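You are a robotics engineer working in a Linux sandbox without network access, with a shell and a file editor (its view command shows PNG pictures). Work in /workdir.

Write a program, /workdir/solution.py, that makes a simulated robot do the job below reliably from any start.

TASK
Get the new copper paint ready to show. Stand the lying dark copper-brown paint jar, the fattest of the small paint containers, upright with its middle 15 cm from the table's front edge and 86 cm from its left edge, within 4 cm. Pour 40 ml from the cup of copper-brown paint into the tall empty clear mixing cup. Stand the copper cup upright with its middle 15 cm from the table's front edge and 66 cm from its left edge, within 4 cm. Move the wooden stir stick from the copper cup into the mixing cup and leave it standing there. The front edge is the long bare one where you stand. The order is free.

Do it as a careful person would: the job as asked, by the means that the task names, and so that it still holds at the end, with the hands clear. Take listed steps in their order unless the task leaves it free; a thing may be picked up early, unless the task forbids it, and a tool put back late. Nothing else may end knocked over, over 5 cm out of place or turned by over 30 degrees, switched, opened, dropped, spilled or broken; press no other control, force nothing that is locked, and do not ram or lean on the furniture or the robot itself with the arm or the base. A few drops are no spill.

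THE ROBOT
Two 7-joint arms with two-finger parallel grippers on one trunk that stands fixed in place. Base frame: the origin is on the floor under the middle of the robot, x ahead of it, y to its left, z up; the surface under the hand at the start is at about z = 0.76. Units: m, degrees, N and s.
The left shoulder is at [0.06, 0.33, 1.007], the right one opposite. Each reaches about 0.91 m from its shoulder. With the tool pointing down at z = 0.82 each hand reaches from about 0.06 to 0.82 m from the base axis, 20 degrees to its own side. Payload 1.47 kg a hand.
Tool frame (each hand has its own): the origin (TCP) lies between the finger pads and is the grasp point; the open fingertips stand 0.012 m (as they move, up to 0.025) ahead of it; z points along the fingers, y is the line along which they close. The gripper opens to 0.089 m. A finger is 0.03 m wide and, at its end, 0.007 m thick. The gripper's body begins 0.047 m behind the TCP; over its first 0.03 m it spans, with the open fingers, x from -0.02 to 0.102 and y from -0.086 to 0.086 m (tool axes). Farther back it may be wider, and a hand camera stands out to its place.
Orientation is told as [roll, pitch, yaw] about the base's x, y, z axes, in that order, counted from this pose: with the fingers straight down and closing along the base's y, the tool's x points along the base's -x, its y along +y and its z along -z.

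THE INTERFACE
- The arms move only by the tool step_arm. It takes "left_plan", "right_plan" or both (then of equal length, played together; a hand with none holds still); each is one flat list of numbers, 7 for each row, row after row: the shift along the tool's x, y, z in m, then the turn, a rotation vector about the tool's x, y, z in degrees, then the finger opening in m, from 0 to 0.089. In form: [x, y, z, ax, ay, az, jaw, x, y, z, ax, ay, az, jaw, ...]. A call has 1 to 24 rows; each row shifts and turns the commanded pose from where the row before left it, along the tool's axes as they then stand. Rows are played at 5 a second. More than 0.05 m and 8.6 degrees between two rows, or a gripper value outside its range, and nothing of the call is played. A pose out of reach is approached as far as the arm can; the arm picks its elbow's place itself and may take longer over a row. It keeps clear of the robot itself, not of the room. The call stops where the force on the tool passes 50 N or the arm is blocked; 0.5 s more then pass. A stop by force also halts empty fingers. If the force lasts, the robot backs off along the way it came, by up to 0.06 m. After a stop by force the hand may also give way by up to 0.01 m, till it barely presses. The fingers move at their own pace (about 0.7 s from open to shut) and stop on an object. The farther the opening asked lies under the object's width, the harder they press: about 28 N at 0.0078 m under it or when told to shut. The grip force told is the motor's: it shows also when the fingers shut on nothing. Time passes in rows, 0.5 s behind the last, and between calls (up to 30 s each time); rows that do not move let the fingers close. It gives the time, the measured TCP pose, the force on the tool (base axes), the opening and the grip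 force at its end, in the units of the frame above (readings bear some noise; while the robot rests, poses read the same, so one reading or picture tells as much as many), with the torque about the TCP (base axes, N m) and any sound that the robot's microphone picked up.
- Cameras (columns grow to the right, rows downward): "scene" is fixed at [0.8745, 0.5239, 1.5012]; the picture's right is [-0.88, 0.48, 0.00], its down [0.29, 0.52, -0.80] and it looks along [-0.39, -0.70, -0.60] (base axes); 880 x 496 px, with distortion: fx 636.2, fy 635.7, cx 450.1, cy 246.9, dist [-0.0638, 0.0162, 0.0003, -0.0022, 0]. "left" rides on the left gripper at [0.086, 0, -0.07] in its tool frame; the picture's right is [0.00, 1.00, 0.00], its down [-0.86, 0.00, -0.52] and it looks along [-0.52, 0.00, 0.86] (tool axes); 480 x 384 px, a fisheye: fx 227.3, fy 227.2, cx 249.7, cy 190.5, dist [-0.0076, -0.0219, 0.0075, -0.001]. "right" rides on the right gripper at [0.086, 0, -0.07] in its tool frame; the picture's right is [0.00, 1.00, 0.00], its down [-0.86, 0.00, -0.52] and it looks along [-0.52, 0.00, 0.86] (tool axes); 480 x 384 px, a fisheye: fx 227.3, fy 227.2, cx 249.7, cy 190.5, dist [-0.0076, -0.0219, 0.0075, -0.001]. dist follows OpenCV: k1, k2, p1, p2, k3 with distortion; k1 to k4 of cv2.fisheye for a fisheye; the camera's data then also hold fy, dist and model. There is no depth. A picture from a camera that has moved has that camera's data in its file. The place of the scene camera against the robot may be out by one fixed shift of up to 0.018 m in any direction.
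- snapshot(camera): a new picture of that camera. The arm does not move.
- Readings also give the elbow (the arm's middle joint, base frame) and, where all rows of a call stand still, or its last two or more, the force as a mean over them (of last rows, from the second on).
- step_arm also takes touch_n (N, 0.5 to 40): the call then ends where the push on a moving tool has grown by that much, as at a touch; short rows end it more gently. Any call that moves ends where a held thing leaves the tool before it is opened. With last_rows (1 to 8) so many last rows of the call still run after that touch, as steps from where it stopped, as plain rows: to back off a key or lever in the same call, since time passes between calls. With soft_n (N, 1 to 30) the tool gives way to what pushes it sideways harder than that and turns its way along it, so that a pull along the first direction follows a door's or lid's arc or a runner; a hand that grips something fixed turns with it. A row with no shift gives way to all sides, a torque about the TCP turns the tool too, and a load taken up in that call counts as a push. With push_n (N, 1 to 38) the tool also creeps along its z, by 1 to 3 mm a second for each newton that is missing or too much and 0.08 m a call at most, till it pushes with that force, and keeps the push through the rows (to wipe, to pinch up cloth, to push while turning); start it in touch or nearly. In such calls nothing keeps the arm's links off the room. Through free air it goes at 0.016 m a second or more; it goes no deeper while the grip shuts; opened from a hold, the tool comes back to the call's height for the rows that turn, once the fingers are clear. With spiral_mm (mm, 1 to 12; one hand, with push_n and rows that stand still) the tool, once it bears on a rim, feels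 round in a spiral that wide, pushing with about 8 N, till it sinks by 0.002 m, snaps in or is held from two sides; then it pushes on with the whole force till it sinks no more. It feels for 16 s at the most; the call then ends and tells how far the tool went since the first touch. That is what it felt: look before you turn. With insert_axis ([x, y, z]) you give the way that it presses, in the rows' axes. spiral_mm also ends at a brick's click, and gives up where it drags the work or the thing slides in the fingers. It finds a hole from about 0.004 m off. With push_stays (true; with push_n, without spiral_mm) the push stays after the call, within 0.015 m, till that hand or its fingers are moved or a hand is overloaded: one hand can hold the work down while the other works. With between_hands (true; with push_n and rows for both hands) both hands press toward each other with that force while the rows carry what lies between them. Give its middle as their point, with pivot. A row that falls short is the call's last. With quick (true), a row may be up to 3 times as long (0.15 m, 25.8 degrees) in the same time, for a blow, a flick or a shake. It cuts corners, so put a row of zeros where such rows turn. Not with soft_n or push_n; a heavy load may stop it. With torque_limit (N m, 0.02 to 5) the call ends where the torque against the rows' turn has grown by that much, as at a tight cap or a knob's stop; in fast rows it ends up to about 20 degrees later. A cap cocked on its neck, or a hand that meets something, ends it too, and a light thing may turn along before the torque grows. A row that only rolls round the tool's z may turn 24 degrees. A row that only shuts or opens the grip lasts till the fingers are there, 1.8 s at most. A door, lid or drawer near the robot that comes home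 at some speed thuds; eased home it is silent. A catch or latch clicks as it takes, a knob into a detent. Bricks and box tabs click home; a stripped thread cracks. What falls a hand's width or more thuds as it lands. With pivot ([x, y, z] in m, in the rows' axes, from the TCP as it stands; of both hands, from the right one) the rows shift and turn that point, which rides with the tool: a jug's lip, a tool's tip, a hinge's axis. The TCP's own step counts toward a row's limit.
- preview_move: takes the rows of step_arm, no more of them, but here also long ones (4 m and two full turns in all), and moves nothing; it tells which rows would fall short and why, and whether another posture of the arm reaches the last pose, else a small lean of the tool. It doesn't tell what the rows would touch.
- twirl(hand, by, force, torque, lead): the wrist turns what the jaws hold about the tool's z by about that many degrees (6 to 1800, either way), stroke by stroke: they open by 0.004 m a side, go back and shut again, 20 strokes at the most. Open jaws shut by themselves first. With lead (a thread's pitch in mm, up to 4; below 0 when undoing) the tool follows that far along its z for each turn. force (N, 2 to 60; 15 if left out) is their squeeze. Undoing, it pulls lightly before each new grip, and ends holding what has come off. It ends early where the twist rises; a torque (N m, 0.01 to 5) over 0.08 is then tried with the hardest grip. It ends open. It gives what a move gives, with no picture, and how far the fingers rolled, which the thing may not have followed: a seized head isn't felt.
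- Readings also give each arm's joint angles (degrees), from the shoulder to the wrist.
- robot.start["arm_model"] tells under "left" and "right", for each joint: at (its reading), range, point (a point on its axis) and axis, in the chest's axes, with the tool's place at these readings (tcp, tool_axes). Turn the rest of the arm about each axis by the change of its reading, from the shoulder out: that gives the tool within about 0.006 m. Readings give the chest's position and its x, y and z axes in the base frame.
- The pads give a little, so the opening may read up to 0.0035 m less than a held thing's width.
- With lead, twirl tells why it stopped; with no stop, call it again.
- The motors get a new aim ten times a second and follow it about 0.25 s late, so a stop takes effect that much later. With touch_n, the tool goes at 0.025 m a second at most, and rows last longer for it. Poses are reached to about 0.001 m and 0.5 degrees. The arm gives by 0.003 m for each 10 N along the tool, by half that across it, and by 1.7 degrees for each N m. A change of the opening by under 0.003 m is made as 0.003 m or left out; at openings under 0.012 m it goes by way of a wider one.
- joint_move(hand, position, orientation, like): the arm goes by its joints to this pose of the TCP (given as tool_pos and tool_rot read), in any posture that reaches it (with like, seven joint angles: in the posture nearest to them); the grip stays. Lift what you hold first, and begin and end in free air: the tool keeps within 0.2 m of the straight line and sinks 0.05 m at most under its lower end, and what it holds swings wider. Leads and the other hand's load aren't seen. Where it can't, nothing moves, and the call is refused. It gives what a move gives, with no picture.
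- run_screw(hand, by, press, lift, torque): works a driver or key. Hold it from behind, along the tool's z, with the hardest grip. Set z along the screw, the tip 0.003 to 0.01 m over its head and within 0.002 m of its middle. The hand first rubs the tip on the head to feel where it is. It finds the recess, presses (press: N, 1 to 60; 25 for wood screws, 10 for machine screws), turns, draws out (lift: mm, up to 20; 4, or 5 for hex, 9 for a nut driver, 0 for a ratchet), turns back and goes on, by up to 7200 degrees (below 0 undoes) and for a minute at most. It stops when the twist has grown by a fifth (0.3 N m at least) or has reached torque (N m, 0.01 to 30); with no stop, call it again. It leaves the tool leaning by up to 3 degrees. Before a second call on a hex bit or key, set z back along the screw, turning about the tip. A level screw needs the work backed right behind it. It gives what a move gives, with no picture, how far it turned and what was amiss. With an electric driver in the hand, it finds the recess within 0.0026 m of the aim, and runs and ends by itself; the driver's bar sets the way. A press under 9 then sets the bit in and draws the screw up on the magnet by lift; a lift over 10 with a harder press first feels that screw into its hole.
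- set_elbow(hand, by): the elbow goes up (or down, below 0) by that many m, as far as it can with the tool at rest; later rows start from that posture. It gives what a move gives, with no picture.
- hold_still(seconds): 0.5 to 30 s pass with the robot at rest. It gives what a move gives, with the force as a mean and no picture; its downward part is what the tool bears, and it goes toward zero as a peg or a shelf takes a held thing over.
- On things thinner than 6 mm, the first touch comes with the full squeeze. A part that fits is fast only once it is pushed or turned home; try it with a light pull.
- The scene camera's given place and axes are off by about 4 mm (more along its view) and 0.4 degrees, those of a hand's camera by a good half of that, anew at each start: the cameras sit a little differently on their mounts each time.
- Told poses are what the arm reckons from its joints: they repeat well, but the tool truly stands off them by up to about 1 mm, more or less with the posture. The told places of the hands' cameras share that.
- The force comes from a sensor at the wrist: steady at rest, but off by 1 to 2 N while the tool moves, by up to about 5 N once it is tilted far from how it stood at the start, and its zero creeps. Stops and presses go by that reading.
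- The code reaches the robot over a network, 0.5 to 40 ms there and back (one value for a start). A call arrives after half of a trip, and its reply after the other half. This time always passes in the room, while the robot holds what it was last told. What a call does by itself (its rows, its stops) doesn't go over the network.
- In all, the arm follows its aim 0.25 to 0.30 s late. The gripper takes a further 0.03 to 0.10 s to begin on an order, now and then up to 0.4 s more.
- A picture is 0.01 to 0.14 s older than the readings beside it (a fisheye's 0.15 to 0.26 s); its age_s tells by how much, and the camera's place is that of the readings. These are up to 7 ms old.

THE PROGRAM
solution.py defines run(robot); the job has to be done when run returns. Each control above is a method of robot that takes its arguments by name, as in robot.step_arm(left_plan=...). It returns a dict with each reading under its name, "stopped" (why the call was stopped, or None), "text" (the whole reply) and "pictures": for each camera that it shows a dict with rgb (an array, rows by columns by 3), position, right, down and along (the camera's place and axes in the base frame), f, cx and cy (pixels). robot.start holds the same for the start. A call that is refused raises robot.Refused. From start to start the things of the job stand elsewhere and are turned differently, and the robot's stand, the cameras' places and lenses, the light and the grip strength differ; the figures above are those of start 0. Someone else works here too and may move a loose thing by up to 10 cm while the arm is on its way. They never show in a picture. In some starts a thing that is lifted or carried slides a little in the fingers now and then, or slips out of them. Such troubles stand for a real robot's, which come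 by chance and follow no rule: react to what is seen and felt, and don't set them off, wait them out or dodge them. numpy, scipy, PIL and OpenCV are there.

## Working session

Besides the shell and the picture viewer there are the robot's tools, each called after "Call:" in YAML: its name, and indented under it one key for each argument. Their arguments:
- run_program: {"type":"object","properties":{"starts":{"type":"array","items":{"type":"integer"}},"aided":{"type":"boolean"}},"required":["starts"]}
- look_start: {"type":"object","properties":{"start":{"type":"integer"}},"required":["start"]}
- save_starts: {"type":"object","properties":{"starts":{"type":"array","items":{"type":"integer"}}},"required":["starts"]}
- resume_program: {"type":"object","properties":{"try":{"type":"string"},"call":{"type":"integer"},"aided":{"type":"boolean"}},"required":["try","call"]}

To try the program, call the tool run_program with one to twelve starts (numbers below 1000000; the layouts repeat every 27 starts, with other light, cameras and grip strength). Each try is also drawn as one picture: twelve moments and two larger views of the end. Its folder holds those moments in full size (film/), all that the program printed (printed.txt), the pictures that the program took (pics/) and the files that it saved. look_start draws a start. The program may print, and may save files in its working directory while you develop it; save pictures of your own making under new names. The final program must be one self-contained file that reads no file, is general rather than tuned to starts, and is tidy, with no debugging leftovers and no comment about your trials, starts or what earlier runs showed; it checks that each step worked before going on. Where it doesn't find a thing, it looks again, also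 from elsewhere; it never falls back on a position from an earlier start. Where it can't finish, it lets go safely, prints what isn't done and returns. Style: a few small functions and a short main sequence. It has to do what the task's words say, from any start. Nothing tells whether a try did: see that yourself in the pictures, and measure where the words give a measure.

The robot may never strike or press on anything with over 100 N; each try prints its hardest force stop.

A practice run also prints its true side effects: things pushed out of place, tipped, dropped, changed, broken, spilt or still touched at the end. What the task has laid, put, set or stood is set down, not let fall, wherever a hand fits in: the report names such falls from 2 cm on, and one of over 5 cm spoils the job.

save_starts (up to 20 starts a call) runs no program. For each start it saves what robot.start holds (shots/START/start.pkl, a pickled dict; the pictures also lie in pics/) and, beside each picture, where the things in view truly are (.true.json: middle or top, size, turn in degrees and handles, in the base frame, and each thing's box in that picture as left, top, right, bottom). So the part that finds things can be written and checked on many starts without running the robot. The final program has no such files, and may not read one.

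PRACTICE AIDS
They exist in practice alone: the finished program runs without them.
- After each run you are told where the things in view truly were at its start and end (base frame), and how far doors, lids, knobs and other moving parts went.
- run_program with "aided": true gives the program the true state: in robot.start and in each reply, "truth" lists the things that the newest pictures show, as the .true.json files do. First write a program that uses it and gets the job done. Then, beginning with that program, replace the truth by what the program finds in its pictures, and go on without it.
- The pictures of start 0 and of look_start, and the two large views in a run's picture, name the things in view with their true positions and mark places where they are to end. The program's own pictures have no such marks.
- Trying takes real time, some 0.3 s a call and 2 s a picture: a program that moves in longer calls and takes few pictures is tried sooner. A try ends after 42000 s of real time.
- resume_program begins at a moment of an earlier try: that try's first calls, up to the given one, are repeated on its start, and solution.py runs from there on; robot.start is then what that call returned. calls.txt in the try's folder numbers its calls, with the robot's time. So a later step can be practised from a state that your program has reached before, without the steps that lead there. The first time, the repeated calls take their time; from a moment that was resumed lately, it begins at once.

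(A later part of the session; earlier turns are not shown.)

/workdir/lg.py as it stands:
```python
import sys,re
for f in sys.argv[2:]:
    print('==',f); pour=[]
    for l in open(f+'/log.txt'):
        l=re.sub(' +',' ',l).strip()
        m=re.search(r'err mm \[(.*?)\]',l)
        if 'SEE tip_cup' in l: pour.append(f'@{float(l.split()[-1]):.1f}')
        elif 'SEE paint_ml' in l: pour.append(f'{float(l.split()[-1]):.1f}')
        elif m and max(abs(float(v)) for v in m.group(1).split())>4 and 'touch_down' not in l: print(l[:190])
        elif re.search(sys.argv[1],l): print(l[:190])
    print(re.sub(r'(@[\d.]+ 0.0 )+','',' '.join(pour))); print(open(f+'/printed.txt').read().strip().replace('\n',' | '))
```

Call:
run_program:
  starts: [27,28,29,30,31,32,33,35,36,37,38,39]
  aided: true

```text
start 27: the program ran to its end; ended at 394 s after 281 calls; force stops 2, the hardest at 50 N; side effects: stick copper was dropped, not set down; picture: runs/015_start27/film.png
truly, at the start (base frame, m): copper paint jar middle [0.792, -0.192, 0.787], turned -88.0 degrees; bare table front top [0.317, -0.2, 0.76], turned -90.0 degrees; copper paint cup middle [0.669, 0.055, 0.806], turned -90.0 degrees; empty mixing cup middle [0.542, -0.07, 0.806], turned 97.0 degrees; copper stir stick middle [0.666, 0.074, 0.831], turned -169.0 degrees; cup pour top [0.542, -0.07, 0.766], turned 97.0 degrees; berry stir stick middle [0.673, -0.219, 0.831], turned -171.0 degrees; violet stir stick middle [0.683, -0.126, 0.831], turned 161.0 degrees; gold stir stick middle [0.681, -0.311, 0.831], turned -173.0 degrees; berry paint cup middle [0.676, -0.239, 0.806], turned -90.0 degrees; violet paint cup middle [0.676, -0.144, 0.806], turned -90.0 degrees; teal stir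 stick middle [0.673, -0.026, 0.831], turned 176.0 degrees; teal paint cup middle [0.671, -0.046, 0.806], turned -90.0 degrees; gold paint cup middle [0.683, -0.33, 0.806], turned -90.0 degrees; white stir stick middle [0.673, -0.447, 0.825], turned -103.0 degrees; small riser cup middle [0.57, 0.35, 0.788], turned -90.0 degrees
truly, at the end (base frame, m): copper paint jar middle [0.338, -0.15, 0.809], turned 15.0 degrees; copper paint cup middle [0.338, 0.046, 0.804], turned -130.0 degrees; empty mixing cup middle [0.542, -0.07, 0.806], turned 97.0 degrees; copper stir stick middle [0.558, 0.067, 0.763], turned -126.0 degrees; cup pour top [0.542, -0.07, 0.766], turned 97.0 degrees; small riser cup middle [0.57, 0.35, 0.788], turned -90.0 degrees; copper jar cap middle [0.338, -0.15, 0.854], turned 15.0 degrees; blank canvas middle [0.655, 0.435, 0.819], turned -90.0 degrees; small riser cup middle [0.57, 0.52, 0.788], turned -90.0 degrees; white stir stick middle [0.673, -0.447, 0.825], turned -103.0 degrees; gold stir stick middle [0.681, -0.311, 0.831], turned -173.0 degrees; measuring jug middle [0.697, -0.465, 0.822], turned 133.0 degrees; gold paint cup middle [0.683, -0.33, 0.806], turned -90.0 degrees; berry stir stick middle [0.673, -0.22, 0.83], turned -170.0 degrees; drip tray middle [0.655, 0.435, 0.773], turned -90.0 degrees; berry paint cup middle [0.676, -0.239, 0.806], turned -90.0 degrees
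truly, parts that move: teal bottle lid turns from 0 (shut) to 150 (open) degrees: 0 at the start, 0 to 0 on the way, 0 at the end; berry bottle lid turns from 0 (shut) to 150 (open) degrees: 0 at the start, 0 to 0 on the way, 0 at the end; violet bottle lid turns from 0 (shut) to 150 (open) degrees: 0 at the start, 0 to 0 on the way, 0 at the end
SCENARIO stick_mid
move_stick: the held thing slipped out of the fingers
move_stick: the fingers did not close on the thing
move_stick: the fingers did not close on the thing
move_stick: the fingers did not close on the thing
move_stick: the fingers did not close on the thing
move_stick: the fingers did not close on the thing
move_stick: the fingers did not close on the thing
move_stick: the fingers did not close on the thing
Paint in the mixing cup: 42 ml.
Not done: standing the stir stick in the mixing cup

start 28: the program ran to its end; ended at 260 s after 190 calls; force stops 0; side effects: none; picture: runs/015_start28/film.png
truly, at the start (base frame, m): copper paint jar middle [0.792, -0.192, 0.787], turned -88.0 degrees; bare table front top [0.317, -0.2, 0.76], turned -90.0 degrees; copper paint cup middle [0.669, 0.055, 0.806], turned -90.0 degrees; empty mixing cup middle [0.51, -0.058, 0.806], turned 54.0 degrees; copper stir stick middle [0.666, 0.074, 0.831], turned -169.0 degrees; cup pour top [0.51, -0.058, 0.766], turned 54.0 degrees; berry stir stick middle [0.673, -0.219, 0.831], turned -171.0 degrees; gold stir stick middle [0.681, -0.311, 0.831], turned -173.0 degrees; berry paint cup middle [0.676, -0.239, 0.806], turned -90.0 degrees; violet stir stick middle [0.683, -0.126, 0.831], turned 161.0 degrees; violet paint cup middle [0.676, -0.144, 0.806], turned -90.0 degrees; gold paint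 cup middle [0.683, -0.33, 0.806], turned -90.0 degrees; white stir stick middle [0.673, -0.447, 0.825], turned -103.0 degrees
truly, at the end (base frame, m): copper paint jar middle [0.342, -0.152, 0.809], turned 15.0 degrees; copper paint cup middle [0.342, 0.047, 0.804], turned -129.0 degrees; empty mixing cup middle [0.51, -0.058, 0.806], turned 54.0 degrees; copper stir stick middle [0.502, -0.075, 0.83], turned 154.0 degrees; cup pour top [0.51, -0.058, 0.766], turned 54.0 degrees; small riser cup middle [0.57, 0.35, 0.788], turned -90.0 degrees; copper jar cap middle [0.342, -0.152, 0.854], turned 15.0 degrees; blank canvas middle [0.655, 0.435, 0.819], turned -90.0 degrees; small riser cup middle [0.57, 0.52, 0.788], turned -90.0 degrees; white stir stick middle [0.673, -0.447, 0.825], turned -103.0 degrees; gold stir stick middle [0.681, -0.311, 0.831], turned -173.0 degrees; measuring jug middle [0.697, -0.465, 0.822], turned 133.0 degrees; gold paint cup middle [0.683, -0.33, 0.806], turned -90.0 degrees; berry stir stick middle [0.673, -0.22, 0.83], turned -170.0 degrees; drip tray middle [0.655, 0.435, 0.773], turned -90.0 degrees; berry paint cup middle [0.676, -0.239, 0.806], turned -90.0 degrees
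truly, parts that move: teal bottle lid turns from 0 (shut) to 150 (open) degrees: 0 at the start, 0 to 0 on the way, 0 at the end; berry bottle lid turns from 0 (shut) to 150 (open) degrees: 0 at the start, 0 to 0 on the way, 0 at the end; violet bottle lid turns from 0 (shut) to 150 (open) degrees: 0 at the start, 0 to 0 on the way, 0 at the end
SCENARIO stick_low
move_stick: the held thing slipped out of the fingers
Paint in the mixing cup: 41 ml.
All done.

start 29: the program ran to its end; ended at 924 s after 742 calls; force stops 0; side effects: none; picture: runs/015_start29/film.png
truly, at the start (base frame, m): copper paint jar middle [0.792, -0.092, 0.787], turned -88.0 degrees; bare table front top [0.317, -0.1, 0.76], turned -90.0 degrees; copper paint cup middle [0.669, 0.155, 0.806], turned -90.0 degrees; empty mixing cup middle [0.552, 0.051, 0.806], turned 130.0 degrees; copper stir stick middle [0.666, 0.174, 0.831], turned -169.0 degrees; cup pour top [0.552, 0.051, 0.766], turned 130.0 degrees; kitchen scale tare button middle [0.489, -0.655, 0.781], slid to -0.0 (shut 0.0, open 0.002); kitchen scale middle [0.575, -0.6, 0.771], turned -90.0 degrees; spinner switch middle [0.458, -0.86, 0.784], turned to -12.0 degrees (shut -12.0, open 12.0); white stir stick middle [0.673, -0.347, 0.825], turned -103.0 degrees
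truly, at the end (base frame, m): copper paint jar middle [0.339, -0.05, 0.809], turned 15.0 degrees; bare table front top [0.317, -0.1, 0.76], turned -90.0 degrees; copper paint cup middle [0.342, 0.146, 0.804], turned -130.0 degrees; empty mixing cup middle [0.552, 0.051, 0.806], turned 130.0 degrees; copper stir stick middle [0.447, 0.187, 0.762], turned -158.0 degrees; cup pour top [0.552, 0.051, 0.766], turned 130.0 degrees; small riser cup middle [0.57, 0.45, 0.788], turned -90.0 degrees; white stir stick middle [0.673, -0.347, 0.825], turned -103.0 degrees; measuring jug middle [0.697, -0.365, 0.822], turned 133.0 degrees; blank canvas middle [0.655, 0.535, 0.819], turned -90.0 degrees; gold stir stick middle [0.681, -0.211, 0.831], turned -173.0 degrees; gold paint cup middle [0.683, -0.23, 0.806], turned -90.0 degrees; small riser cup middle [0.57, 0.62, 0.788], turned -90.0 degrees; kitchen scale middle [0.575, -0.6, 0.771], turned -90.0 degrees; copper jar cap middle [0.339, -0.05, 0.854], turned 15.0 degrees; kitchen scale tare button middle [0.489, -0.655, 0.781], slid to -0.0 (shut 0.0, open 0.002)
truly, parts that move: kitchen scale tare button slides from 0 (shut) to 2 (open) mm: -0 at the start, -0 to -0 on the way, -0 at the end; spinner switch turns from -12 (shut) to 12 (open) degrees: -12 at the start, -12 to -12 on the way, -12 at the end; teal bottle lid turns from 0 (shut) to 150 (open) degrees: 0 at the start, 0 to 0 on the way, 0 at the end; berry bottle lid turns from 0 (shut) to 150 (open) degrees: 0 at the start, 0 to 0 on the way, 0 at the end; violet bottle lid turns from 0 (shut) to 150 (open) degrees: 0 at the start, 0 to 0 on the way, 0 at the end
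SCENARIO stick_far
move_stick: the held thing slipped out of the fingers
move_stick: cannot find mixing cup
move_stick: cannot find mixing cup
move_stick: cannot find mixing cup
place_cup: cannot find copper cup
place_cup: cannot find copper cup
place_cup: cannot find copper cup
place_cup: cannot find copper cup
place_cup: cannot find copper cup
move_stick: cannot find copper cup
move_stick: cannot find copper cup
move_stick: cannot find copper cup
move_stick: cannot find copper cup
place_cup: cannot find copper cup
place_cup: cannot find copper cup
place_cup: cannot find copper cup
place_cup: cannot find copper cup
place_cup: cannot find copper cup
Paint in the mixing cup: 38 ml.
Not done: standing the stir stick in the mixing cup; standing the copper cup in its place

start 30: the program ran to its end; ended at 262 s after 189 calls; force stops 0; side effects: none; picture: runs/015_start30/film.png
truly, at the start (base frame, m): copper paint jar middle [0.792, -0.192, 0.787], turned -88.0 degrees; bare table front top [0.317, -0.2, 0.76], turned -90.0 degrees; copper paint cup middle [0.669, 0.055, 0.806], turned -90.0 degrees; empty mixing cup middle [0.512, -0.07, 0.806], turned -8.0 degrees; copper stir stick middle [0.666, 0.074, 0.831], turned -169.0 degrees; cup pour top [0.512, -0.07, 0.766], turned -8.0 degrees; kitchen scale tare button middle [0.489, -0.755, 0.781], slid to -0.0 (shut 0.0, open 0.002); kitchen scale middle [0.575, -0.7, 0.771], turned -90.0 degrees
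truly, at the end (base frame, m): copper paint jar middle [0.341, -0.149, 0.809], turned 15.0 degrees; copper paint cup middle [0.338, 0.048, 0.804], turned -131.0 degrees; empty mixing cup middle [0.512, -0.07, 0.806], turned -8.0 degrees; copper stir stick middle [0.502, -0.086, 0.83], turned 147.0 degrees; cup pour top [0.512, -0.07, 0.766], turned -8.0 degrees; small riser cup middle [0.57, 0.35, 0.788], turned -90.0 degrees; copper jar cap middle [0.341, -0.149, 0.854], turned 15.0 degrees; blank canvas middle [0.655, 0.435, 0.819], turned -90.0 degrees; small riser cup middle [0.57, 0.52, 0.788], turned -90.0 degrees; white stir stick middle [0.673, -0.447, 0.825], turned -103.0 degrees; gold stir stick middle [0.681, -0.311, 0.831], turned -173.0 degrees; measuring jug middle [0.697, -0.465, 0.822], turned 133.0 degrees; gold paint cup middle [0.683, -0.33, 0.806], turned -90.0 degrees; berry stir stick middle [0.673, -0.22, 0.83], turned -170.0 degrees; drip tray middle [0.655, 0.435, 0.773], turned -90.0 degrees; berry paint cup middle [0.676, -0.239, 0.806], turned -90.0 degrees
truly, parts that move: kitchen scale tare button slides from 0 (shut) to 2 (open) mm: -0 at the start, -0 to -0 on the way, -0 at the end; teal bottle lid turns from 0 (shut) to 150 (open) degrees: 0 at the start, 0 to 0 on the way, 0 at the end; berry bottle lid turns from 0 (shut) to 150 (open) degrees: 0 at the start, 0 to 0 on the way, 0 at the end; violet bottle lid turns from 0 (shut) to 150 (open) degrees: 0 at the start, 0 to 0 on the way, 0 at the end
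SCENARIO jar_low
place_jar: the held thing slipped out of the fingers
Paint in the mixing cup: 41 ml.
All done.

start 31: the program ran to its end; ended at 255 s after 183 calls; force stops 0; side effects: none; picture: runs/015_start31/film.png
truly, at the start (base frame, m): copper paint jar middle [0.792, -0.192, 0.787], turned -88.0 degrees; bare table front top [0.317, -0.2, 0.76], turned -90.0 degrees; copper paint cup middle [0.669, 0.055, 0.806], turned -90.0 degrees; empty mixing cup middle [0.529, -0.039, 0.806], turned 104.0 degrees; copper stir stick middle [0.666, 0.074, 0.831], turned -169.0 degrees; cup pour top [0.529, -0.039, 0.766], turned 104.0 degrees; kitchen scale tare button middle [0.489, -0.755, 0.781], slid to -0.0 (shut 0.0, open 0.002); small riser cup middle [0.57, 0.35, 0.788], turned -90.0 degrees; kitchen scale middle [0.575, -0.7, 0.771], turned -90.0 degrees; teal stir stick middle [0.673, -0.026, 0.831], turned 176.0 degrees
truly, at the end (base frame, m): copper paint jar middle [0.339, -0.151, 0.809], turned 16.0 degrees; copper paint cup middle [0.339, 0.044, 0.804], turned -130.0 degrees; empty mixing cup middle [0.529, -0.039, 0.806], turned 104.0 degrees; copper stir stick middle [0.521, -0.056, 0.831], turned 149.0 degrees; cup pour top [0.529, -0.039, 0.766], turned 104.0 degrees; small riser cup middle [0.57, 0.35, 0.788], turned -90.0 degrees; copper jar cap middle [0.339, -0.151, 0.854], turned 16.0 degrees; blank canvas middle [0.655, 0.435, 0.819], turned -90.0 degrees; small riser cup middle [0.57, 0.52, 0.788], turned -90.0 degrees; gold stir stick middle [0.681, -0.311, 0.831], turned -173.0 degrees; white stir stick middle [0.673, -0.447, 0.825], turned -103.0 degrees; measuring jug middle [0.697, -0.465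, 0.822], turned 133.0 degrees; gold paint cup middle [0.683, -0.33, 0.806], turned -90.0 degrees; berry stir stick middle [0.673, -0.22, 0.83], turned -171.0 degrees; drip tray middle [0.655, 0.435, 0.773], turned -90.0 degrees; berry paint cup middle [0.676, -0.239, 0.806], turned -90.0 degrees
truly, parts that move: kitchen scale tare button slides from 0 (shut) to 2 (open) mm: -0 at the start, -0 to -0 on the way, -0 at the end; teal bottle lid turns from 0 (shut) to 150 (open) degrees: 0 at the start, 0 to 0 on the way, 0 at the end; berry bottle lid turns from 0 (shut) to 150 (open) degrees: 0 at the start, 0 to 0 on the way, 0 at the end; violet bottle lid turns from 0 (shut) to 150 (open) degrees: 0 at the start, 0 to 0 on the way, 0 at the end
SCENARIO jar_carry
place_jar: the held thing slipped out of the fingers
Paint in the mixing cup: 41 ml.
All done.

start 32: the program ran to its end; ended at 264 s after 187 calls; force stops 0; side effects: none; picture: runs/015_start32/film.png
truly, at the start (base frame, m): copper paint jar middle [0.792, -0.242, 0.787], turned -88.0 degrees; bare table front top [0.317, -0.25, 0.76], turned -90.0 degrees; copper paint cup middle [0.669, 0.005, 0.806], turned -90.0 degrees; empty mixing cup middle [0.546, -0.097, 0.806], turned -131.0 degrees; copper stir stick middle [0.666, 0.024, 0.831], turned -169.0 degrees; cup pour top [0.546, -0.097, 0.766], turned -131.0 degrees; berry stir stick middle [0.672, -0.269, 0.831], turned -171.0 degrees; violet stir stick middle [0.683, -0.176, 0.831], turned 161.0 degrees; violet paint cup middle [0.676, -0.194, 0.806], turned -90.0 degrees; teal stir stick middle [0.673, -0.076, 0.831], turned 176.0 degrees; berry paint cup middle [0.676, -0.289, 0.806], turned -90.0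 degrees; gold stir stick middle [0.681, -0.361, 0.831], turned -173.0 degrees; teal paint cup middle [0.671, -0.096, 0.806], turned -90.0 degrees; small riser cup middle [0.57, 0.3, 0.788], turned -90.0 degrees; gold paint cup middle [0.683, -0.38, 0.806], turned -90.0 degrees
truly, at the end (base frame, m): copper paint jar middle [0.335, -0.202, 0.809], turned 15.0 degrees; bare table front top [0.317, -0.25, 0.76], turned -90.0 degrees; copper paint cup middle [0.336, -0.006, 0.804], turned -130.0 degrees; empty mixing cup middle [0.546, -0.097, 0.806], turned -131.0 degrees; copper stir stick middle [0.537, -0.114, 0.83], turned 148.0 degrees; cup pour top [0.546, -0.097, 0.766], turned -131.0 degrees; copper jar cap middle [0.335, -0.202, 0.854], turned 15.0 degrees; small riser cup middle [0.57, 0.3, 0.788], turned -90.0 degrees; small riser cup middle [0.57, 0.47, 0.788], turned -90.0 degrees; blank canvas middle [0.655, 0.385, 0.819], turned -90.0 degrees; gold stir stick middle [0.681, -0.361, 0.831], turned -173.0 degrees; berry stir stick middle [0.673, -0.27, 0.83], turned -170.0 degrees; white stir stick middle [0.673, -0.497, 0.825], turned -103.0 degrees; gold paint cup middle [0.683, -0.38, 0.806], turned -90.0 degrees; berry paint cup middle [0.676, -0.289, 0.806], turned -90.0 degrees; measuring jug middle [0.697, -0.515, 0.822], turned 133.0 degrees
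truly, parts that move: teal bottle lid turns from 0 (shut) to 150 (open) degrees: 0 at the start, 0 to 0 on the way, 0 at the end; berry bottle lid turns from 0 (shut) to 150 (open) degrees: 0 at the start, 0 to 0 on the way, 0 at the end; violet bottle lid turns from 0 (shut) to 150 (open) degrees: 0 at the start, 0 to 0 on the way, 0 at the end
SCENARIO jar_stand
place_jar: the held thing slipped out of the fingers
Paint in the mixing cup: 41 ml.
All done.

start 33: the program ran to its end; ended at 282 s after 199 calls; force stops 0; side effects: none; picture: runs/015_start33/film.png
truly, at the start (base frame, m): copper paint jar middle [0.792, -0.192, 0.787], turned -88.0 degrees; bare table front top [0.317, -0.2, 0.76], turned -90.0 degrees; copper paint cup middle [0.669, 0.055, 0.806], turned -90.0 degrees; empty mixing cup middle [0.539, -0.034, 0.806], turned 128.0 degrees; copper stir stick middle [0.666, 0.074, 0.831], turned -169.0 degrees; cup pour top [0.539, -0.034, 0.766], turned 128.0 degrees; teal stir stick middle [0.673, -0.026, 0.831], turned 176.0 degrees
truly, at the end (base frame, m): copper paint jar middle [0.341, -0.153, 0.809], turned 15.0 degrees; bare table front top [0.317, -0.2, 0.76], turned -90.0 degrees; copper paint cup middle [0.341, 0.046, 0.804], turned -130.0 degrees; empty mixing cup middle [0.539, -0.034, 0.806], turned 128.0 degrees; copper stir stick middle [0.531, -0.051, 0.83], turned 157.0 degrees; cup pour top [0.539, -0.034, 0.766], turned 128.0 degrees; small riser cup middle [0.57, 0.35, 0.788], turned -90.0 degrees; copper jar cap middle [0.341, -0.153, 0.854], turned 15.0 degrees; blank canvas middle [0.655, 0.435, 0.819], turned -90.0 degrees; small riser cup middle [0.57, 0.52, 0.788], turned -90.0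 degrees; white stir stick middle [0.673, -0.447, 0.825], turned -103.0 degrees; gold stir stick middle [0.681, -0.311, 0.831], turned -173.0 degrees; measuring jug middle [0.697, -0.465, 0.822], turned 133.0 degrees; gold paint cup middle [0.683, -0.33, 0.806], turned -90.0 degrees; berry stir stick middle [0.673, -0.22, 0.83], turned -170.0 degrees; drip tray middle [0.655, 0.435, 0.773], turned -90.0 degrees
truly, parts that move: teal bottle lid turns from 0 (shut) to 150 (open) degrees: 0 at the start, 0 to 0 on the way, 0 at the end; berry bottle lid turns from 0 (shut) to 150 (open) degrees: 0 at the start, 0 to 0 on the way, 0 at the end; violet bottle lid turns from 0 (shut) to 150 (open) degrees: 0 at the start, 0 to 0 on the way, 0 at the end
SCENARIO cup_low
pour_paint: the held thing slipped out of the fingers
Paint in the mixing cup: 40 ml.
All done.

start 35: the program ran to its end; ended at 414 s after 250 calls; force stops 0; side effects: cup pour was pushed out of place; picture: runs/015_start35/film.png
truly, at the start (base frame, m): copper paint jar middle [0.792, -0.192, 0.787], turned -88.0 degrees; bare table front top [0.317, -0.2, 0.76], turned -90.0 degrees; copper paint cup middle [0.669, 0.055, 0.806], turned -90.0 degrees; empty mixing cup middle [0.507, -0.047, 0.806], turned 86.0 degrees; copper stir stick middle [0.666, 0.074, 0.831], turned -169.0 degrees; cup pour top [0.507, -0.047, 0.766], turned 86.0 degrees
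truly, at the end (base frame, m): copper paint jar middle [0.792, -0.192, 0.787], turned -88.0 degrees; bare table front top [0.317, -0.2, 0.76], turned -90.0 degrees; copper paint cup middle [0.34, 0.046, 0.804], turned -130.0 degrees; empty mixing cup middle [0.437, -0.107, 0.805], turned 85.0 degrees; copper stir stick middle [0.425, -0.126, 0.832], turned 152.0 degrees; cup pour top [0.439, -0.107, 0.765], turned 85.0 degrees; small riser cup middle [0.57, 0.35, 0.788], turned -90.0 degrees; blank canvas middle [0.655, 0.435, 0.819], turned -90.0 degrees; small riser cup middle [0.57, 0.52, 0.788], turned -90.0 degrees; white stir stick middle [0.673, -0.447, 0.825], turned -103.0 degrees; gold stir stick middle [0.681, -0.311, 0.831], turned -173.0 degrees; measuring jug middle [0.697, -0.465, 0.822], turned 133.0 degrees; gold paint cup middle [0.683, -0.33, 0.806], turned -90.0 degrees; berry stir stick middle [0.673, -0.219, 0.831], turned -171.0 degrees; drip tray middle [0.655, 0.435, 0.773], turned -90.0 degrees; berry paint cup middle [0.676, -0.239, 0.806], turned -90.0 degrees
truly, parts that move: teal bottle lid turns from 0 (shut) to 150 (open) degrees: 0 at the start, 0 to 0 on the way, 0 at the end; violet bottle lid turns from 0 (shut) to 150 (open) degrees: 0 at the start, 0 to 0 on the way, 0 at the end
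SCENARIO mix_early
move_stick: the left hand fell short of [ 0.41 -0.15  1.05]
move_stick: the left hand fell short of [ 0.41 -0.15  1.05]
move_stick: the left hand fell short of [ 0.41 -0.15  1.05]
move_stick: the left hand fell short of [ 0.41 -0.15  1.05]
pour_paint: the stick would fall out of the copper cup
pour_paint: the stick would fall out of the copper cup
pour_paint: the stick would fall out of the copper cup
pour_paint: the stick would fall out of the copper cup
place_jar: the right hand fell short of [ 0.65 -0.21  1.11]
place_jar: the right hand fell short of [ 0.65 -0.21  1.11]
place_jar: the right hand fell short of [ 0.65 -0.21  1.11]
place_jar: the right hand fell short of [ 0.65 -0.21  1.11]
place_jar: the right hand fell short of [ 0.65 -0.21  1.11]
pour_paint: the right hand fell short of [ 0.4  -0.24  0.96]
pour_paint: the right hand fell short of [ 0.4  -0.24  0.96]
pour_paint: the right hand fell short of [ 0.4  -0.24  0.96]
pour_paint: the right hand fell short of [ 0.4  -0.24  0.96]
place_jar: the right hand fell short of [ 0.65 -0.21  1.11]
place_jar: the right hand fell short of [ 0.65 -0.21  1.11]
place_jar: the right hand fell short of [ 0.65 -0.21  1.11]
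place_jar: the right hand fell short of [ 0.65 -0.21  1.11]
place_jar: the right hand fell short of [ 0.65 -0.21  1.11]
Paint in the mixing cup: 0 ml.
Not done: pouring the paint; standing the copper jar in its place

start 36: the program ran to its end; ended at 329 s after 218 calls; force stops 0; side effects: cup pour was pushed out of place; picture: runs/015_start36/film.png
truly, at the start (base frame, m): copper paint jar middle [0.792, -0.192, 0.787], turned -88.0 degrees; bare table front top [0.317, -0.2, 0.76], turned -90.0 degrees; copper paint cup middle [0.669, 0.055, 0.806], turned -90.0 degrees; empty mixing cup middle [0.546, -0.06, 0.806], turned -23.0 degrees; copper stir stick middle [0.666, 0.075, 0.831], turned -169.0 degrees; cup pour top [0.546, -0.06, 0.766], turned -23.0 degrees; berry stir stick middle [0.673, -0.219, 0.831], turned -171.0 degrees; violet stir stick middle [0.683, -0.125, 0.831], turned 161.0 degrees; violet paint cup middle [0.676, -0.144, 0.806], turned -90.0 degrees; berry paint cup middle [0.676, -0.238, 0.806], turned -90.0 degrees; gold stir stick middle [0.681, -0.311, 0.831], turned -173.0 degrees; teal stir stick middle [0.673, -0.026, 0.831], turned 176.0 degrees; teal paint cup middle [0.671, -0.046, 0.806], turned -90.0 degrees; gold paint cup middle [0.684, -0.33, 0.806], turned -90.0 degrees; white stir stick middle [0.674, -0.447, 0.825], turned -103.0 degrees
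truly, at the end (base frame, m): copper paint jar middle [0.337, -0.151, 0.809], turned 13.0 degrees; bare table front top [0.317, -0.2, 0.76], turned -90.0 degrees; copper paint cup middle [0.337, 0.045, 0.804], turned -129.0 degrees; empty mixing cup middle [0.518, 0.032, 0.806], turned -23.0 degrees; copper stir stick middle [0.508, 0.016, 0.831], turned 147.0 degrees; cup pour top [0.518, 0.032, 0.766], turned -23.0 degrees; small riser cup middle [0.57, 0.35, 0.788], turned -90.0 degrees; copper jar cap middle [0.337, -0.151, 0.854], turned 13.0 degrees; blank canvas middle [0.655, 0.435, 0.819], turned -90.0 degrees; small riser cup middle [0.57, 0.52, 0.788], turned -90.0 degrees; gold stir stick middle [0.681, -0.311, 0.831], turned -173.0 degrees; white stir stick middle [0.674, -0.447, 0.825], turned -103.0 degrees; measuring jug middle [0.697, -0.465, 0.822], turned 133.0 degrees; gold paint cup middle [0.684, -0.33, 0.806], turned -90.0 degrees; berry stir stick middle [0.673, -0.22, 0.83], turned -171.0 degrees; drip tray middle [0.655, 0.435, 0.773], turned -90.0 degrees
truly, parts that move: teal bottle lid turns from 0 (shut) to 150 (open) degrees: 0 at the start, 0 to 0 on the way, 0 at the end; berry bottle lid turns from 0 (shut) to 150 (open) degrees: 0 at the start, 0 to 0 on the way, 0 at the end; violet bottle lid turns from 0 (shut) to 150 (open) degrees: 0 at the start, 0 to 0 on the way, 0 at the end
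SCENARIO mix_late
pour_paint: the mixing cup has moved
Paint in the mixing cup: 42 ml.
All done.

start 37: the program ran to its end; ended at 296 s after 173 calls; force stops 0; side effects: none; picture: runs/015_start37/film.png
truly, at the start (base frame, m): copper paint jar middle [0.792, -0.242, 0.787], turned -88.0 degrees; bare table front top [0.317, -0.25, 0.76], turned -90.0 degrees; copper paint cup middle [0.669, 0.005, 0.806], turned -90.0 degrees; empty mixing cup middle [0.535, -0.119, 0.806], turned 21.0 degrees; copper stir stick middle [0.666, 0.024, 0.831], turned -169.0 degrees; cup pour top [0.535, -0.119, 0.766], turned 21.0 degrees; small riser cup middle [0.57, 0.3, 0.788], turned -90.0 degrees; teal stir stick middle [0.673, -0.076, 0.831], turned 176.0 degrees; teal paint cup middle [0.671, -0.096, 0.806], turned -90.0 degrees
truly, at the end (base frame, m): copper paint jar middle [0.34, -0.202, 0.809], turned 16.0 degrees; bare table front top [0.317, -0.25, 0.76], turned -90.0 degrees; copper paint cup middle [0.698, 0.095, 0.806], turned -90.0 degrees; empty mixing cup middle [0.535, -0.119, 0.806], turned 21.0 degrees; copper stir stick middle [0.692, 0.113, 0.83], turned -161.0 degrees; cup pour top [0.535, -0.119, 0.766], turned 21.0 degrees; copper jar cap middle [0.34, -0.202, 0.854], turned 16.0 degrees; small riser cup middle [0.57, 0.3, 0.788], turned -90.0 degrees; small riser cup middle [0.57, 0.47, 0.788], turned -90.0 degrees; blank canvas middle [0.655, 0.385, 0.819], turned -90.0 degrees; gold stir stick middle [0.681, -0.361, 0.831], turned -173.0 degrees; berry stir stick middle [0.673, -0.27, 0.83], turned -170.0 degrees; white stir stick middle [0.673, -0.497, 0.825], turned -103.0 degrees; gold paint cup middle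 [0.683, -0.38, 0.806], turned -90.0 degrees; berry paint cup middle [0.676, -0.289, 0.806], turned -90.0 degrees; measuring jug middle [0.697, -0.515, 0.822], turned 133.0 degrees
truly, parts that move: teal bottle lid turns from 0 (shut) to 150 (open) degrees: 0 at the start, 0 to 0 on the way, 0 at the end; violet bottle lid turns from 0 (shut) to 150 (open) degrees: 0 at the start, 0 to 0 on the way, 0 at the end; berry bottle lid turns from 0 (shut) to 150 (open) degrees: 0 at the start, 0 to 0 on the way, 0 at the end
SCENARIO cop_early
move_stick: the left hand fell short of [0.61 0.04 0.98]
move_stick: the left hand fell short of [0.61 0.04 0.98]
move_stick: the left hand fell short of [0.61 0.04 0.98]
move_stick: the left hand fell short of [0.61 0.04 0.98]
pour_paint: the left hand fell short of [0.61 0.04 0.98]
pour_paint: the left hand fell short of [0.61 0.04 0.98]
pour_paint: the left hand fell short of [0.61 0.04 0.98]
pour_paint: the left hand fell short of [0.61 0.04 0.98]
place_cup: the left hand fell short of [0.61 0.04 0.98]
place_cup: the left hand fell short of [0.61 0.04 0.98]
place_cup: the left hand fell short of [0.61 0.04 0.98]
place_cup: the left hand fell short of [0.61 0.04 0.98]
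place_cup: the left hand fell short of [0.61 0.04 0.98]
move_stick: the left hand fell short of [0.61 0.04 0.98]
move_stick: the left hand fell short of [0.61 0.04 0.98]
move_stick: the left hand fell short of [0.61 0.04 0.98]
move_stick: the left hand fell short of [0.61 0.04 0.98]
pour_paint: the left hand fell short of [0.61 0.04 0.98]
pour_paint: the left hand fell short of [0.61 0.04 0.98]
pour_paint: the left hand fell short of [0.61 0.04 0.98]
pour_paint: the left hand fell short of [0.61 0.04 0.98]
place_cup: the left hand fell short of [0.61 0.04 0.98]
place_cup: the left hand fell short of [0.61 0.04 0.98]
place_cup: the left hand fell short of [0.61 0.04 0.98]
place_cup: the left hand fell short of [0.61 0.04 0.98]
place_cup: the left hand fell short of [0.61 0.04 0.98]
Paint in the mixing cup: 0 ml.
Not done: standing the stir stick in the mixing cup; pouring the paint; standing the copper cup in its place

start 38: the program ran to its end; ended at 310 s after 218 calls; force stops 0; side effects: none; picture: runs/015_start38/film.png
truly, at the start (base frame, m): copper paint jar middle [0.792, -0.192, 0.787], turned -88.0 degrees; bare table front top [0.317, -0.2, 0.76], turned -90.0 degrees; copper paint cup middle [0.669, 0.055, 0.806], turned -90.0 degrees; empty mixing cup middle [0.523, -0.057, 0.806], turned -130.0 degrees; copper stir stick middle [0.666, 0.074, 0.831], turned -169.0 degrees; cup pour top [0.523, -0.057, 0.766], turned -130.0 degrees; teal stir stick middle [0.673, -0.026, 0.831], turned 176.0 degrees; berry stir stick middle [0.673, -0.219, 0.831], turned -171.0 degrees; small riser cup middle [0.57, 0.35, 0.788], turned -90.0 degrees; violet stir stick middle [0.683, -0.126, 0.831], turned 161.0 degrees; teal paint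 cup middle [0.671, -0.046, 0.806], turned -90.0 degrees
truly, at the end (base frame, m): copper paint jar middle [0.336, -0.152, 0.809], turned 16.0 degrees; bare table front top [0.317, -0.2, 0.76], turned -90.0 degrees; copper paint cup middle [0.337, 0.044, 0.804], turned -128.0 degrees; empty mixing cup middle [0.523, -0.057, 0.806], turned -130.0 degrees; copper stir stick middle [0.514, -0.073, 0.83], turned 149.0 degrees; cup pour top [0.523, -0.057, 0.766], turned -130.0 degrees; small riser cup middle [0.57, 0.35, 0.788], turned -90.0 degrees; copper jar cap middle [0.336, -0.152, 0.854], turned 16.0 degrees; blank canvas middle [0.655, 0.435, 0.819], turned -90.0 degrees; small riser cup middle [0.57, 0.52, 0.788], turned -90.0 degrees; white stir stick middle [0.673, -0.447, 0.825], turned -103.0 degrees; gold stir stick middle [0.681, -0.311, 0.831], turned -173.0 degrees; measuring jug middle [0.697, -0.465, 0.822], turned 133.0 degrees; gold paint cup middle [0.683, -0.33, 0.806], turned -90.0 degrees; berry stir stick middle [0.673, -0.22, 0.83], turned -171.0 degrees; drip tray middle [0.655, 0.435, 0.773], turned -90.0 degrees
truly, parts that move: teal bottle lid turns from 0 (shut) to 150 (open) degrees: 0 at the start, 0 to 0 on the way, 0 at the end; violet bottle lid turns from 0 (shut) to 150 (open) degrees: 0 at the start, 0 to 0 on the way, 0 at the end; berry bottle lid turns from 0 (shut) to 150 (open) degrees: 0 at the start, 0 to 0 on the way, 0 at the end
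SCENARIO cop_late
pour_paint: the copper cup has moved
Paint in the mixing cup: 41 ml.
All done.

start 39: the program ran to its end; ended at 391 s after 301 calls; force stops 0; side effects: none; picture: runs/015_start39/film.png
truly, at the start (base frame, m): copper paint jar middle [0.792, -0.192, 0.787], turned -88.0 degrees; bare table front top [0.317, -0.2, 0.76], turned -90.0 degrees; copper paint cup middle [0.669, 0.055, 0.806], turned -90.0 degrees; empty mixing cup middle [0.518, -0.066, 0.806], turned 164.0 degrees; copper stir stick middle [0.666, 0.075, 0.831], turned -169.0 degrees; cup pour top [0.518, -0.066, 0.766], turned 164.0 degrees; kitchen scale tare button middle [0.489, -0.755, 0.781], slid to -0.0 (shut 0.0, open 0.002); kitchen scale middle [0.575, -0.7, 0.771], turned -90.0 degrees
truly, at the end (base frame, m): copper paint jar middle [0.343, -0.149, 0.809], turned 16.0 degrees; bare table front top [0.317, -0.2, 0.76], turned -90.0 degrees; copper paint cup middle [0.341, 0.048, 0.804], turned -129.0 degrees; empty mixing cup middle [0.519, -0.064, 0.806], turned 165.0 degrees; copper stir stick middle [0.511, -0.081, 0.831], turned 150.0 degrees; cup pour top [0.519, -0.064, 0.766], turned 165.0 degrees; small riser cup middle [0.57, 0.35, 0.788], turned -90.0 degrees; copper jar cap middle [0.343, -0.149, 0.854], turned 16.0 degrees; blank canvas middle [0.655, 0.435, 0.819], turned -90.0 degrees; small riser cup middle [0.57, 0.52, 0.788], turned -90.0 degrees; white stir stick middle [0.674, -0.447, 0.825], turned -103.0 degrees; gold stir stick middle [0.681, -0.311, 0.831], turned -173.0 degrees; measuring jug middle [0.697, -0.465, 0.822], turned 133.0 degrees; gold paint cup middle [0.684, -0.33, 0.806], turned -90.0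 degrees; berry stir stick middle [0.673, -0.22, 0.83], turned -170.0 degrees; drip tray middle [0.655, 0.435, 0.773], turned -90.0 degrees
truly, parts that move: kitchen scale tare button slides from 0 (shut) to 2 (open) mm: -0 at the start, -0 to -0 on the way, -0 at the end; teal bottle lid turns from 0 (shut) to 150 (open) degrees: 0 at the start, 0 to 0 on the way, 0 at the end; berry bottle lid turns from 0 (shut) to 150 (open) degrees: 0 at the start, 0 to 0 on the way, 0 at the end; violet bottle lid turns from 0 (shut) to 150 (open) degrees: 0 at the start, 0 to 0 on the way, 0 at the end
SCENARIO redo
True
True
True
True
True
True
True
True
41.39482998081851
```

```bash
cd /workdir; cp dev/good_014.py solution.py
f(){ sed 's/  */ /g; s/\[ /[/g; s/\. / /g; s/ F \[[^]]*\]//' | cut -c1-${1:-170}; }
echo 27; awk '/STAGED/,0' runs/015_start27/log.txt | grep -E "lying|fallen|CHG" | head -12 | f 200
echo 29; awk '/STAGED/,0' runs/015_start29/log.txt | head -40 | grep -v PIC| f 150
echo 35; awk '/STAGED end/,0' runs/015_start35/log.txt | grep -v PIC | head -16 | f 150; python lg.py XXX runs/015_start35 | grep right | head -3 | f 150
echo 37; grep -E "^t=|STAGED" runs/015_start37/log.txt | head -14 | f 150
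```

```text
27
CHG copper stir stick [0.666, 0.074, 0.831] -> [0.544, 0.052, 0.763] -130.0 90
SEE find_lying_stick [0.5414 0.0561 140.8533]
SEE find_lying_stick [0.5409 0.0569 140.2914]
t=58.4 left follow<travel<take_fallen_stick [0.496 0.094 0.948] err mm [1.1 -0.5 0.9] q [48 6 -20 113 2 61 -13.] w 0.034 0.1 
t=60.5 left follow<touch_down<take_fallen_stick [0.496 0.094 0.808] err mm [-0.9 0.5 -0.1] q [48 19 -20 122 10 40 -18.] w 0.034 0.2 
t=62.9 left follow<touch_down<take_fallen_stick [0.496 0.094 0.768] err mm [-0.5 0.1 18.8] q [47 22 -19 122 12 37 -19.] w 0.034 0.1 stopped in row 9 (left hand): the force on the tool changed by as mu
CHG copper stir stick [0.544, 0.052, 0.763] -> [0.546, 0.054, 0.763] -130.0 90
SEE find_lying_stick [0.5432 0.0571 140.1041]
t=82.8 left follow<travel<take_fallen_stick [0.499 0.094 0.948] err mm [-0.6 0.1 0.2] q [43 6 -16 113 2 61 -13.] w 0.0336 0.0 
t=84.9 left follow<touch_down<take_fallen_stick [0.499 0.094 0.808] err mm [-1.2 -0.1 -0.1] q [46 19 -18 122 9 40 -18.] w 0.0336 0.0 
t=87.3 left follow<touch_down<take_fallen_stick [0.499 0.094 0.768] err mm [0.5 -0.2 19 ] q [45 22 -17 122 10 37 -19.] w 0.034 0.1 stopped in row 9 (left hand): the force on the tool changed by as muc
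CHG copper stir stick [0.546, 0.054, 0.763] -> [0.55, 0.058, 0.763] -129.0 90
29
STAGED drop [0.4694 0.1499 1.0005]
t=40.6 left follow<travel<move_stick [0.47 0.15 1 ] err mm [0 0 0.] q [30 -24 -8 147 7 27 21.] w 0.0 22.7 
t=43.1 left follow<travel<park [0.44 0.38 1.1 ] err mm [0.7 -0.9 -0.3] q [14 -42 -17 140 -13 54 3.] w 0.0 22.5 
t=46.1 left follow<travel<look_down [0.488 0.088 0.977] err mm [-0.5 2.2 0.7] q [32 -4 -3 122 -0 52 0.] w 0.0888 0.0 
CHG copper stir stick [0.666, 0.174, 0.831] -> [0.444, 0.188, 0.762] -156.0 91
SEE find_mixing_cup [0.5507 0.0512 0 ]
SEE find_standing_stick None
t=49.6 left follow<travel<look_down [0.6 0.176 0.977] err mm [0.1 -1.5 -0.3] q [24 10 -9 106 2 54 -1.] w 0.0888 0.0 
SEE find_copper_cup [0.6685 0.1575 0 ]
SEE find_standing_stick None
t=52.5 left follow<travel<look_down [0.498 0.058 1.107] err mm [-0.9 -1.4 -1.1] q [33 -1 -0 98 -0 73 0.] w 0.0888 0.1 
SEE find_lying_stick [0.4422 0.1913 114.3309]
t=55.4 left follow<travel<look_down [0.374 0.216 0.977] err mm [-0.6 0.1 0.2] q [28 -36 -7 150 -5 56 4.] w 0.0888 0.1 
SEE find_lying_stick [0.4426 0.192 112.4579]
t=58.4 left follow<travel<take_fallen_stick [0.42 0.246 0.948] err mm [0.1 0.9 0.5] q [37 -19 -22 138 -8 60 -48.] w 0.0339 0.0 
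t=60.6 left follow<touch_down<take_fallen_stick [0.42 0.246 0.808] err mm [0.8 0.6 -0.2] q [37 -2 -24 149 -1 33 -53.] w 0.0339 0.0 
t=63.2 left follow<touch_down<take_fallen_stick [0.42 0.246 0.768] err mm [-0.3 -0.3 16.6] q [37 3 -24 150 2 28 -56.] w 0.0339 0.0 stopped in row 10 (
t=64.7 left follow<set_jaw<grasp [0.42 0.245 0.785] err mm [0 -0.1 0.7] q [37 2 -24 150 2 28 -56.] w 0.0176 16.6 
t=67.0 left follow<move_stick [0.42 0.245 0.935] err mm [-0.5 0.6 -0.1] q [35 -18 -20 140 -7 58 -48.] w 0.0176 16.4 
t=68.0 left follow<travel<move_stick [0.42 0.246 0.961] err mm [-0.4 0 -0.3] q [34 -20 -20 137 -8 62 -48.] w 0.0176 16.6 
t=72.6 left follow<travel<move_stick [0.54 0.032 1.049] err mm [0.6 -1.1 -0.3] q [26 30 -23 82 67 105 59.] w 0.0176 16.1 
CHG copper stir stick [0.444, 0.188, 0.762] -> [0.544, 0.038, 0.982] -32.0 27
SEE cup_stands_at 0.0
t=78.5 left follow<travel<look_down [0.488 0.087 1.107] err mm [-0.3 1 0.1] q [47 -6 -17 103 -2 73 1.] w 0.0176 16.3 
CHG copper stir stick [0.544, 0.038, 0.982] -> [0.544, 0.056, 1.095] -119.0 101
SEE find_mixing_cup None
t=80.7 left follow<travel<look_down [0.498 0.058 1.107] err mm [1 -0.1 -0.1] q [48 -0 -16 97 -0 73 0.] w 0.0176 16.1 
CHG copper stir stick [0.544, 0.056, 1.095] -> [0.555, 0.024, 1.095] -121.0 101
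SEE find_mixing_cup None
t=84.3 left follow<travel<look_down [0.325 0.098 1.107] err mm [-0.6 0.1 -0.6] q [54 -33 -9 126 -6 76 6.] w 0.0176 15.7 
CHG copper stir stick [0.555, 0.024, 1.095] -> [0.375, 0.055, 1.095] -131.0 101
SEE find_mixing_cup [0.5513 0.0509 0 ]
35
STAGED end
t=54.1 left follow<travel<take_standing_stick [0.603 0.084 0.979] err mm [0.3 -1.1 -2.1] q [36 17 -14 97 5 57 -3.] w 0.0304 0.0 
t=56.1 left follow<travel<take_standing_stick [0.654 0.142 0.945] err mm [-0 0.4 -0.3] q [25 14 -9 115 47 24 -8.] w 0.0304 0.1 
CHG empty mixing cup [0.507, -0.047, 0.806] -> [0.437, -0.107, 0.805] 85.0 3
SEE cup_stands_at 1.0
t=58.7 left follow<take_standing_stick<move_stick [0.659 0.112 0.893] err mm [0.2 -0.4 0.3] q [27 22 -8 113 55 18 -13.] w 0.0304 0.1 
t=59.9 left follow<set_jaw<grasp [0.659 0.112 0.894] err mm [0.1 0.1 0.5] q [28 22 -8 113 54 18 -12.] w 0.0016 23.7 
t=62.0 left follow<move_stick [0.659 0.112 1.044] err mm [-0.2 0.4 -0.6] q [33 10 -16 106 30 34 12.] w 0.0016 24.5 
t=64.9 left follow<travel<move_stick [0.481 -0.09 1.051] err mm [-0.4 -0.5 0.7] q [60 14 -5 93 -34 66 33.] w 0.0016 24.0 
CHG copper stir stick [0.666, 0.074, 0.831] -> [0.498, -0.063, 0.986] 150.0 26
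SEE cup_stands_at 0.0
t=67.9 left follow<travel<look_down [0.451 0.001 1.107] err mm [0.2 -0.2 -0 ] q [49 -2 -8 98 -0 73 0.] w 0.0016 23.6 
CHG copper stir stick [0.498, -0.063, 0.986] -> [0.44, 0.01, 1.036] 140.0 11
SEE find_mixing_cup [0.4338 -0.107 0 ]
t=70.6 left follow<travel<look_down [0.387 -0.052 1.107] err mm [0.5 0.3 0.1] q [53 -3 -3 100 -0 73 0.] w 0.0016 24.0 
CHG copper stir stick [0.44, 0.01, 1.036] -> [0.377, -0.041, 1.036] 131.0 11
t=282.8 right follow<travel<look_down [0.649 -0.214 1.107] err mm [-60.7 -47.6 -2.4] q [22 45 -55 36 -138 -94 164.] w 0.0883 0.0
t=286.7 right follow<travel<look_down [0.649 -0.214 1.107] err mm [-59.8 -49.7 -2.5] q [17 46 -42 30 -146 -95 169.] w 0.0883 0.0
t=290.7 right follow<travel<look_down [0.649 -0.214 1.107] err mm [-60.1 -48 -2.9] q [20 46 -50 33 -141 -95 166.] w 0.0883 0.1
37
t=4.5 left follow<set_jaw<unfold [0.44 0.38 1.1 ] err mm [-0.1 0.2 -0.4] q [28 -47 -27 139 -25 57 13.] w 0.0887 0.0 
t=9.4 right follow<set_jaw<unfold [0.44 -0.38 1.1 ] err mm [0 -0.4 0.1] q [28 -47 -27 139 -25 57 13.] w 0.0887 0.0 
t=11.9 left follow<travel<look_down [0.291 0.399 1.107] err mm [-0.3 0.3 0.5] q [18 -59 -16 137 -18 91 22.] w 0.0887 0.1 
t=16.4 left follow<travel<look_down [0.498 0.058 1.107] err mm [1.1 1.2 -0.1] q [41 -1 -9 98 -0 73 0.] w 0.0887 0.1 
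t=19.3 left follow<travel<look_down [0.479 -0.069 0.977] err mm [-0.6 -0.2 -1 ] q [46 14 -2 101 1 56 -0.] w 0.0887 0.0 
t=22.9 left follow<travel<look_down [0.498 0.058 1.107] err mm [-0.5 -0.6 -0.8] q [39 -1 -7 98 -0 73 0.] w 0.0887 0.1 
t=26.3 left follow<travel<look_down [0.605 0.041 0.977] err mm [0.4 -0.5 2.5] q [38 21 -12 91 6 58 -3.] w 0.0887 0.0 
STAGED shift copper paint cup (0.03, 0.09)
t=30.6 left follow<travel<park [0.44 0.38 1.1 ] err mm [1.6 -0.3 -1.1] q [20 -44 -22 139 -19 55 8.] w 0.0295 0.1 
t=34.1 left follow<travel<f [0.596 0.039 0.961] err mm [-1.3 0.2 0.9] q [-12 24 53 134 31 -41 -36.] w 0.0887 0.2 
t=35.3 left follow<travel<f [0.596 0.039 0.849] err mm [-0.3 -0.2 -0.5] q [-6 47 45 131 20 -58 -38.] w 0.0887 0.1 
t=37.0 left follow<f<follow [0.661 0.009 0.813] err mm [0.8 0.6 0.2] q [2 57 39 112 19 -51 -41.] w 0.0887 0.1 
t=37.9 left follow<set_jaw<grasp [0.662 0.009 0.813] err mm [-0.2 -0.5 0.3] q [2 57 39 112 18 -51 -41.] w 0.0716 0.1 
t=39.4 left follow<set_jaw<grasp [0.661 0.009 0.814] err mm [0 -0.1 0.8] q [2 57 39 112 18 -51 -41.] w 0.0616 12.5 
```

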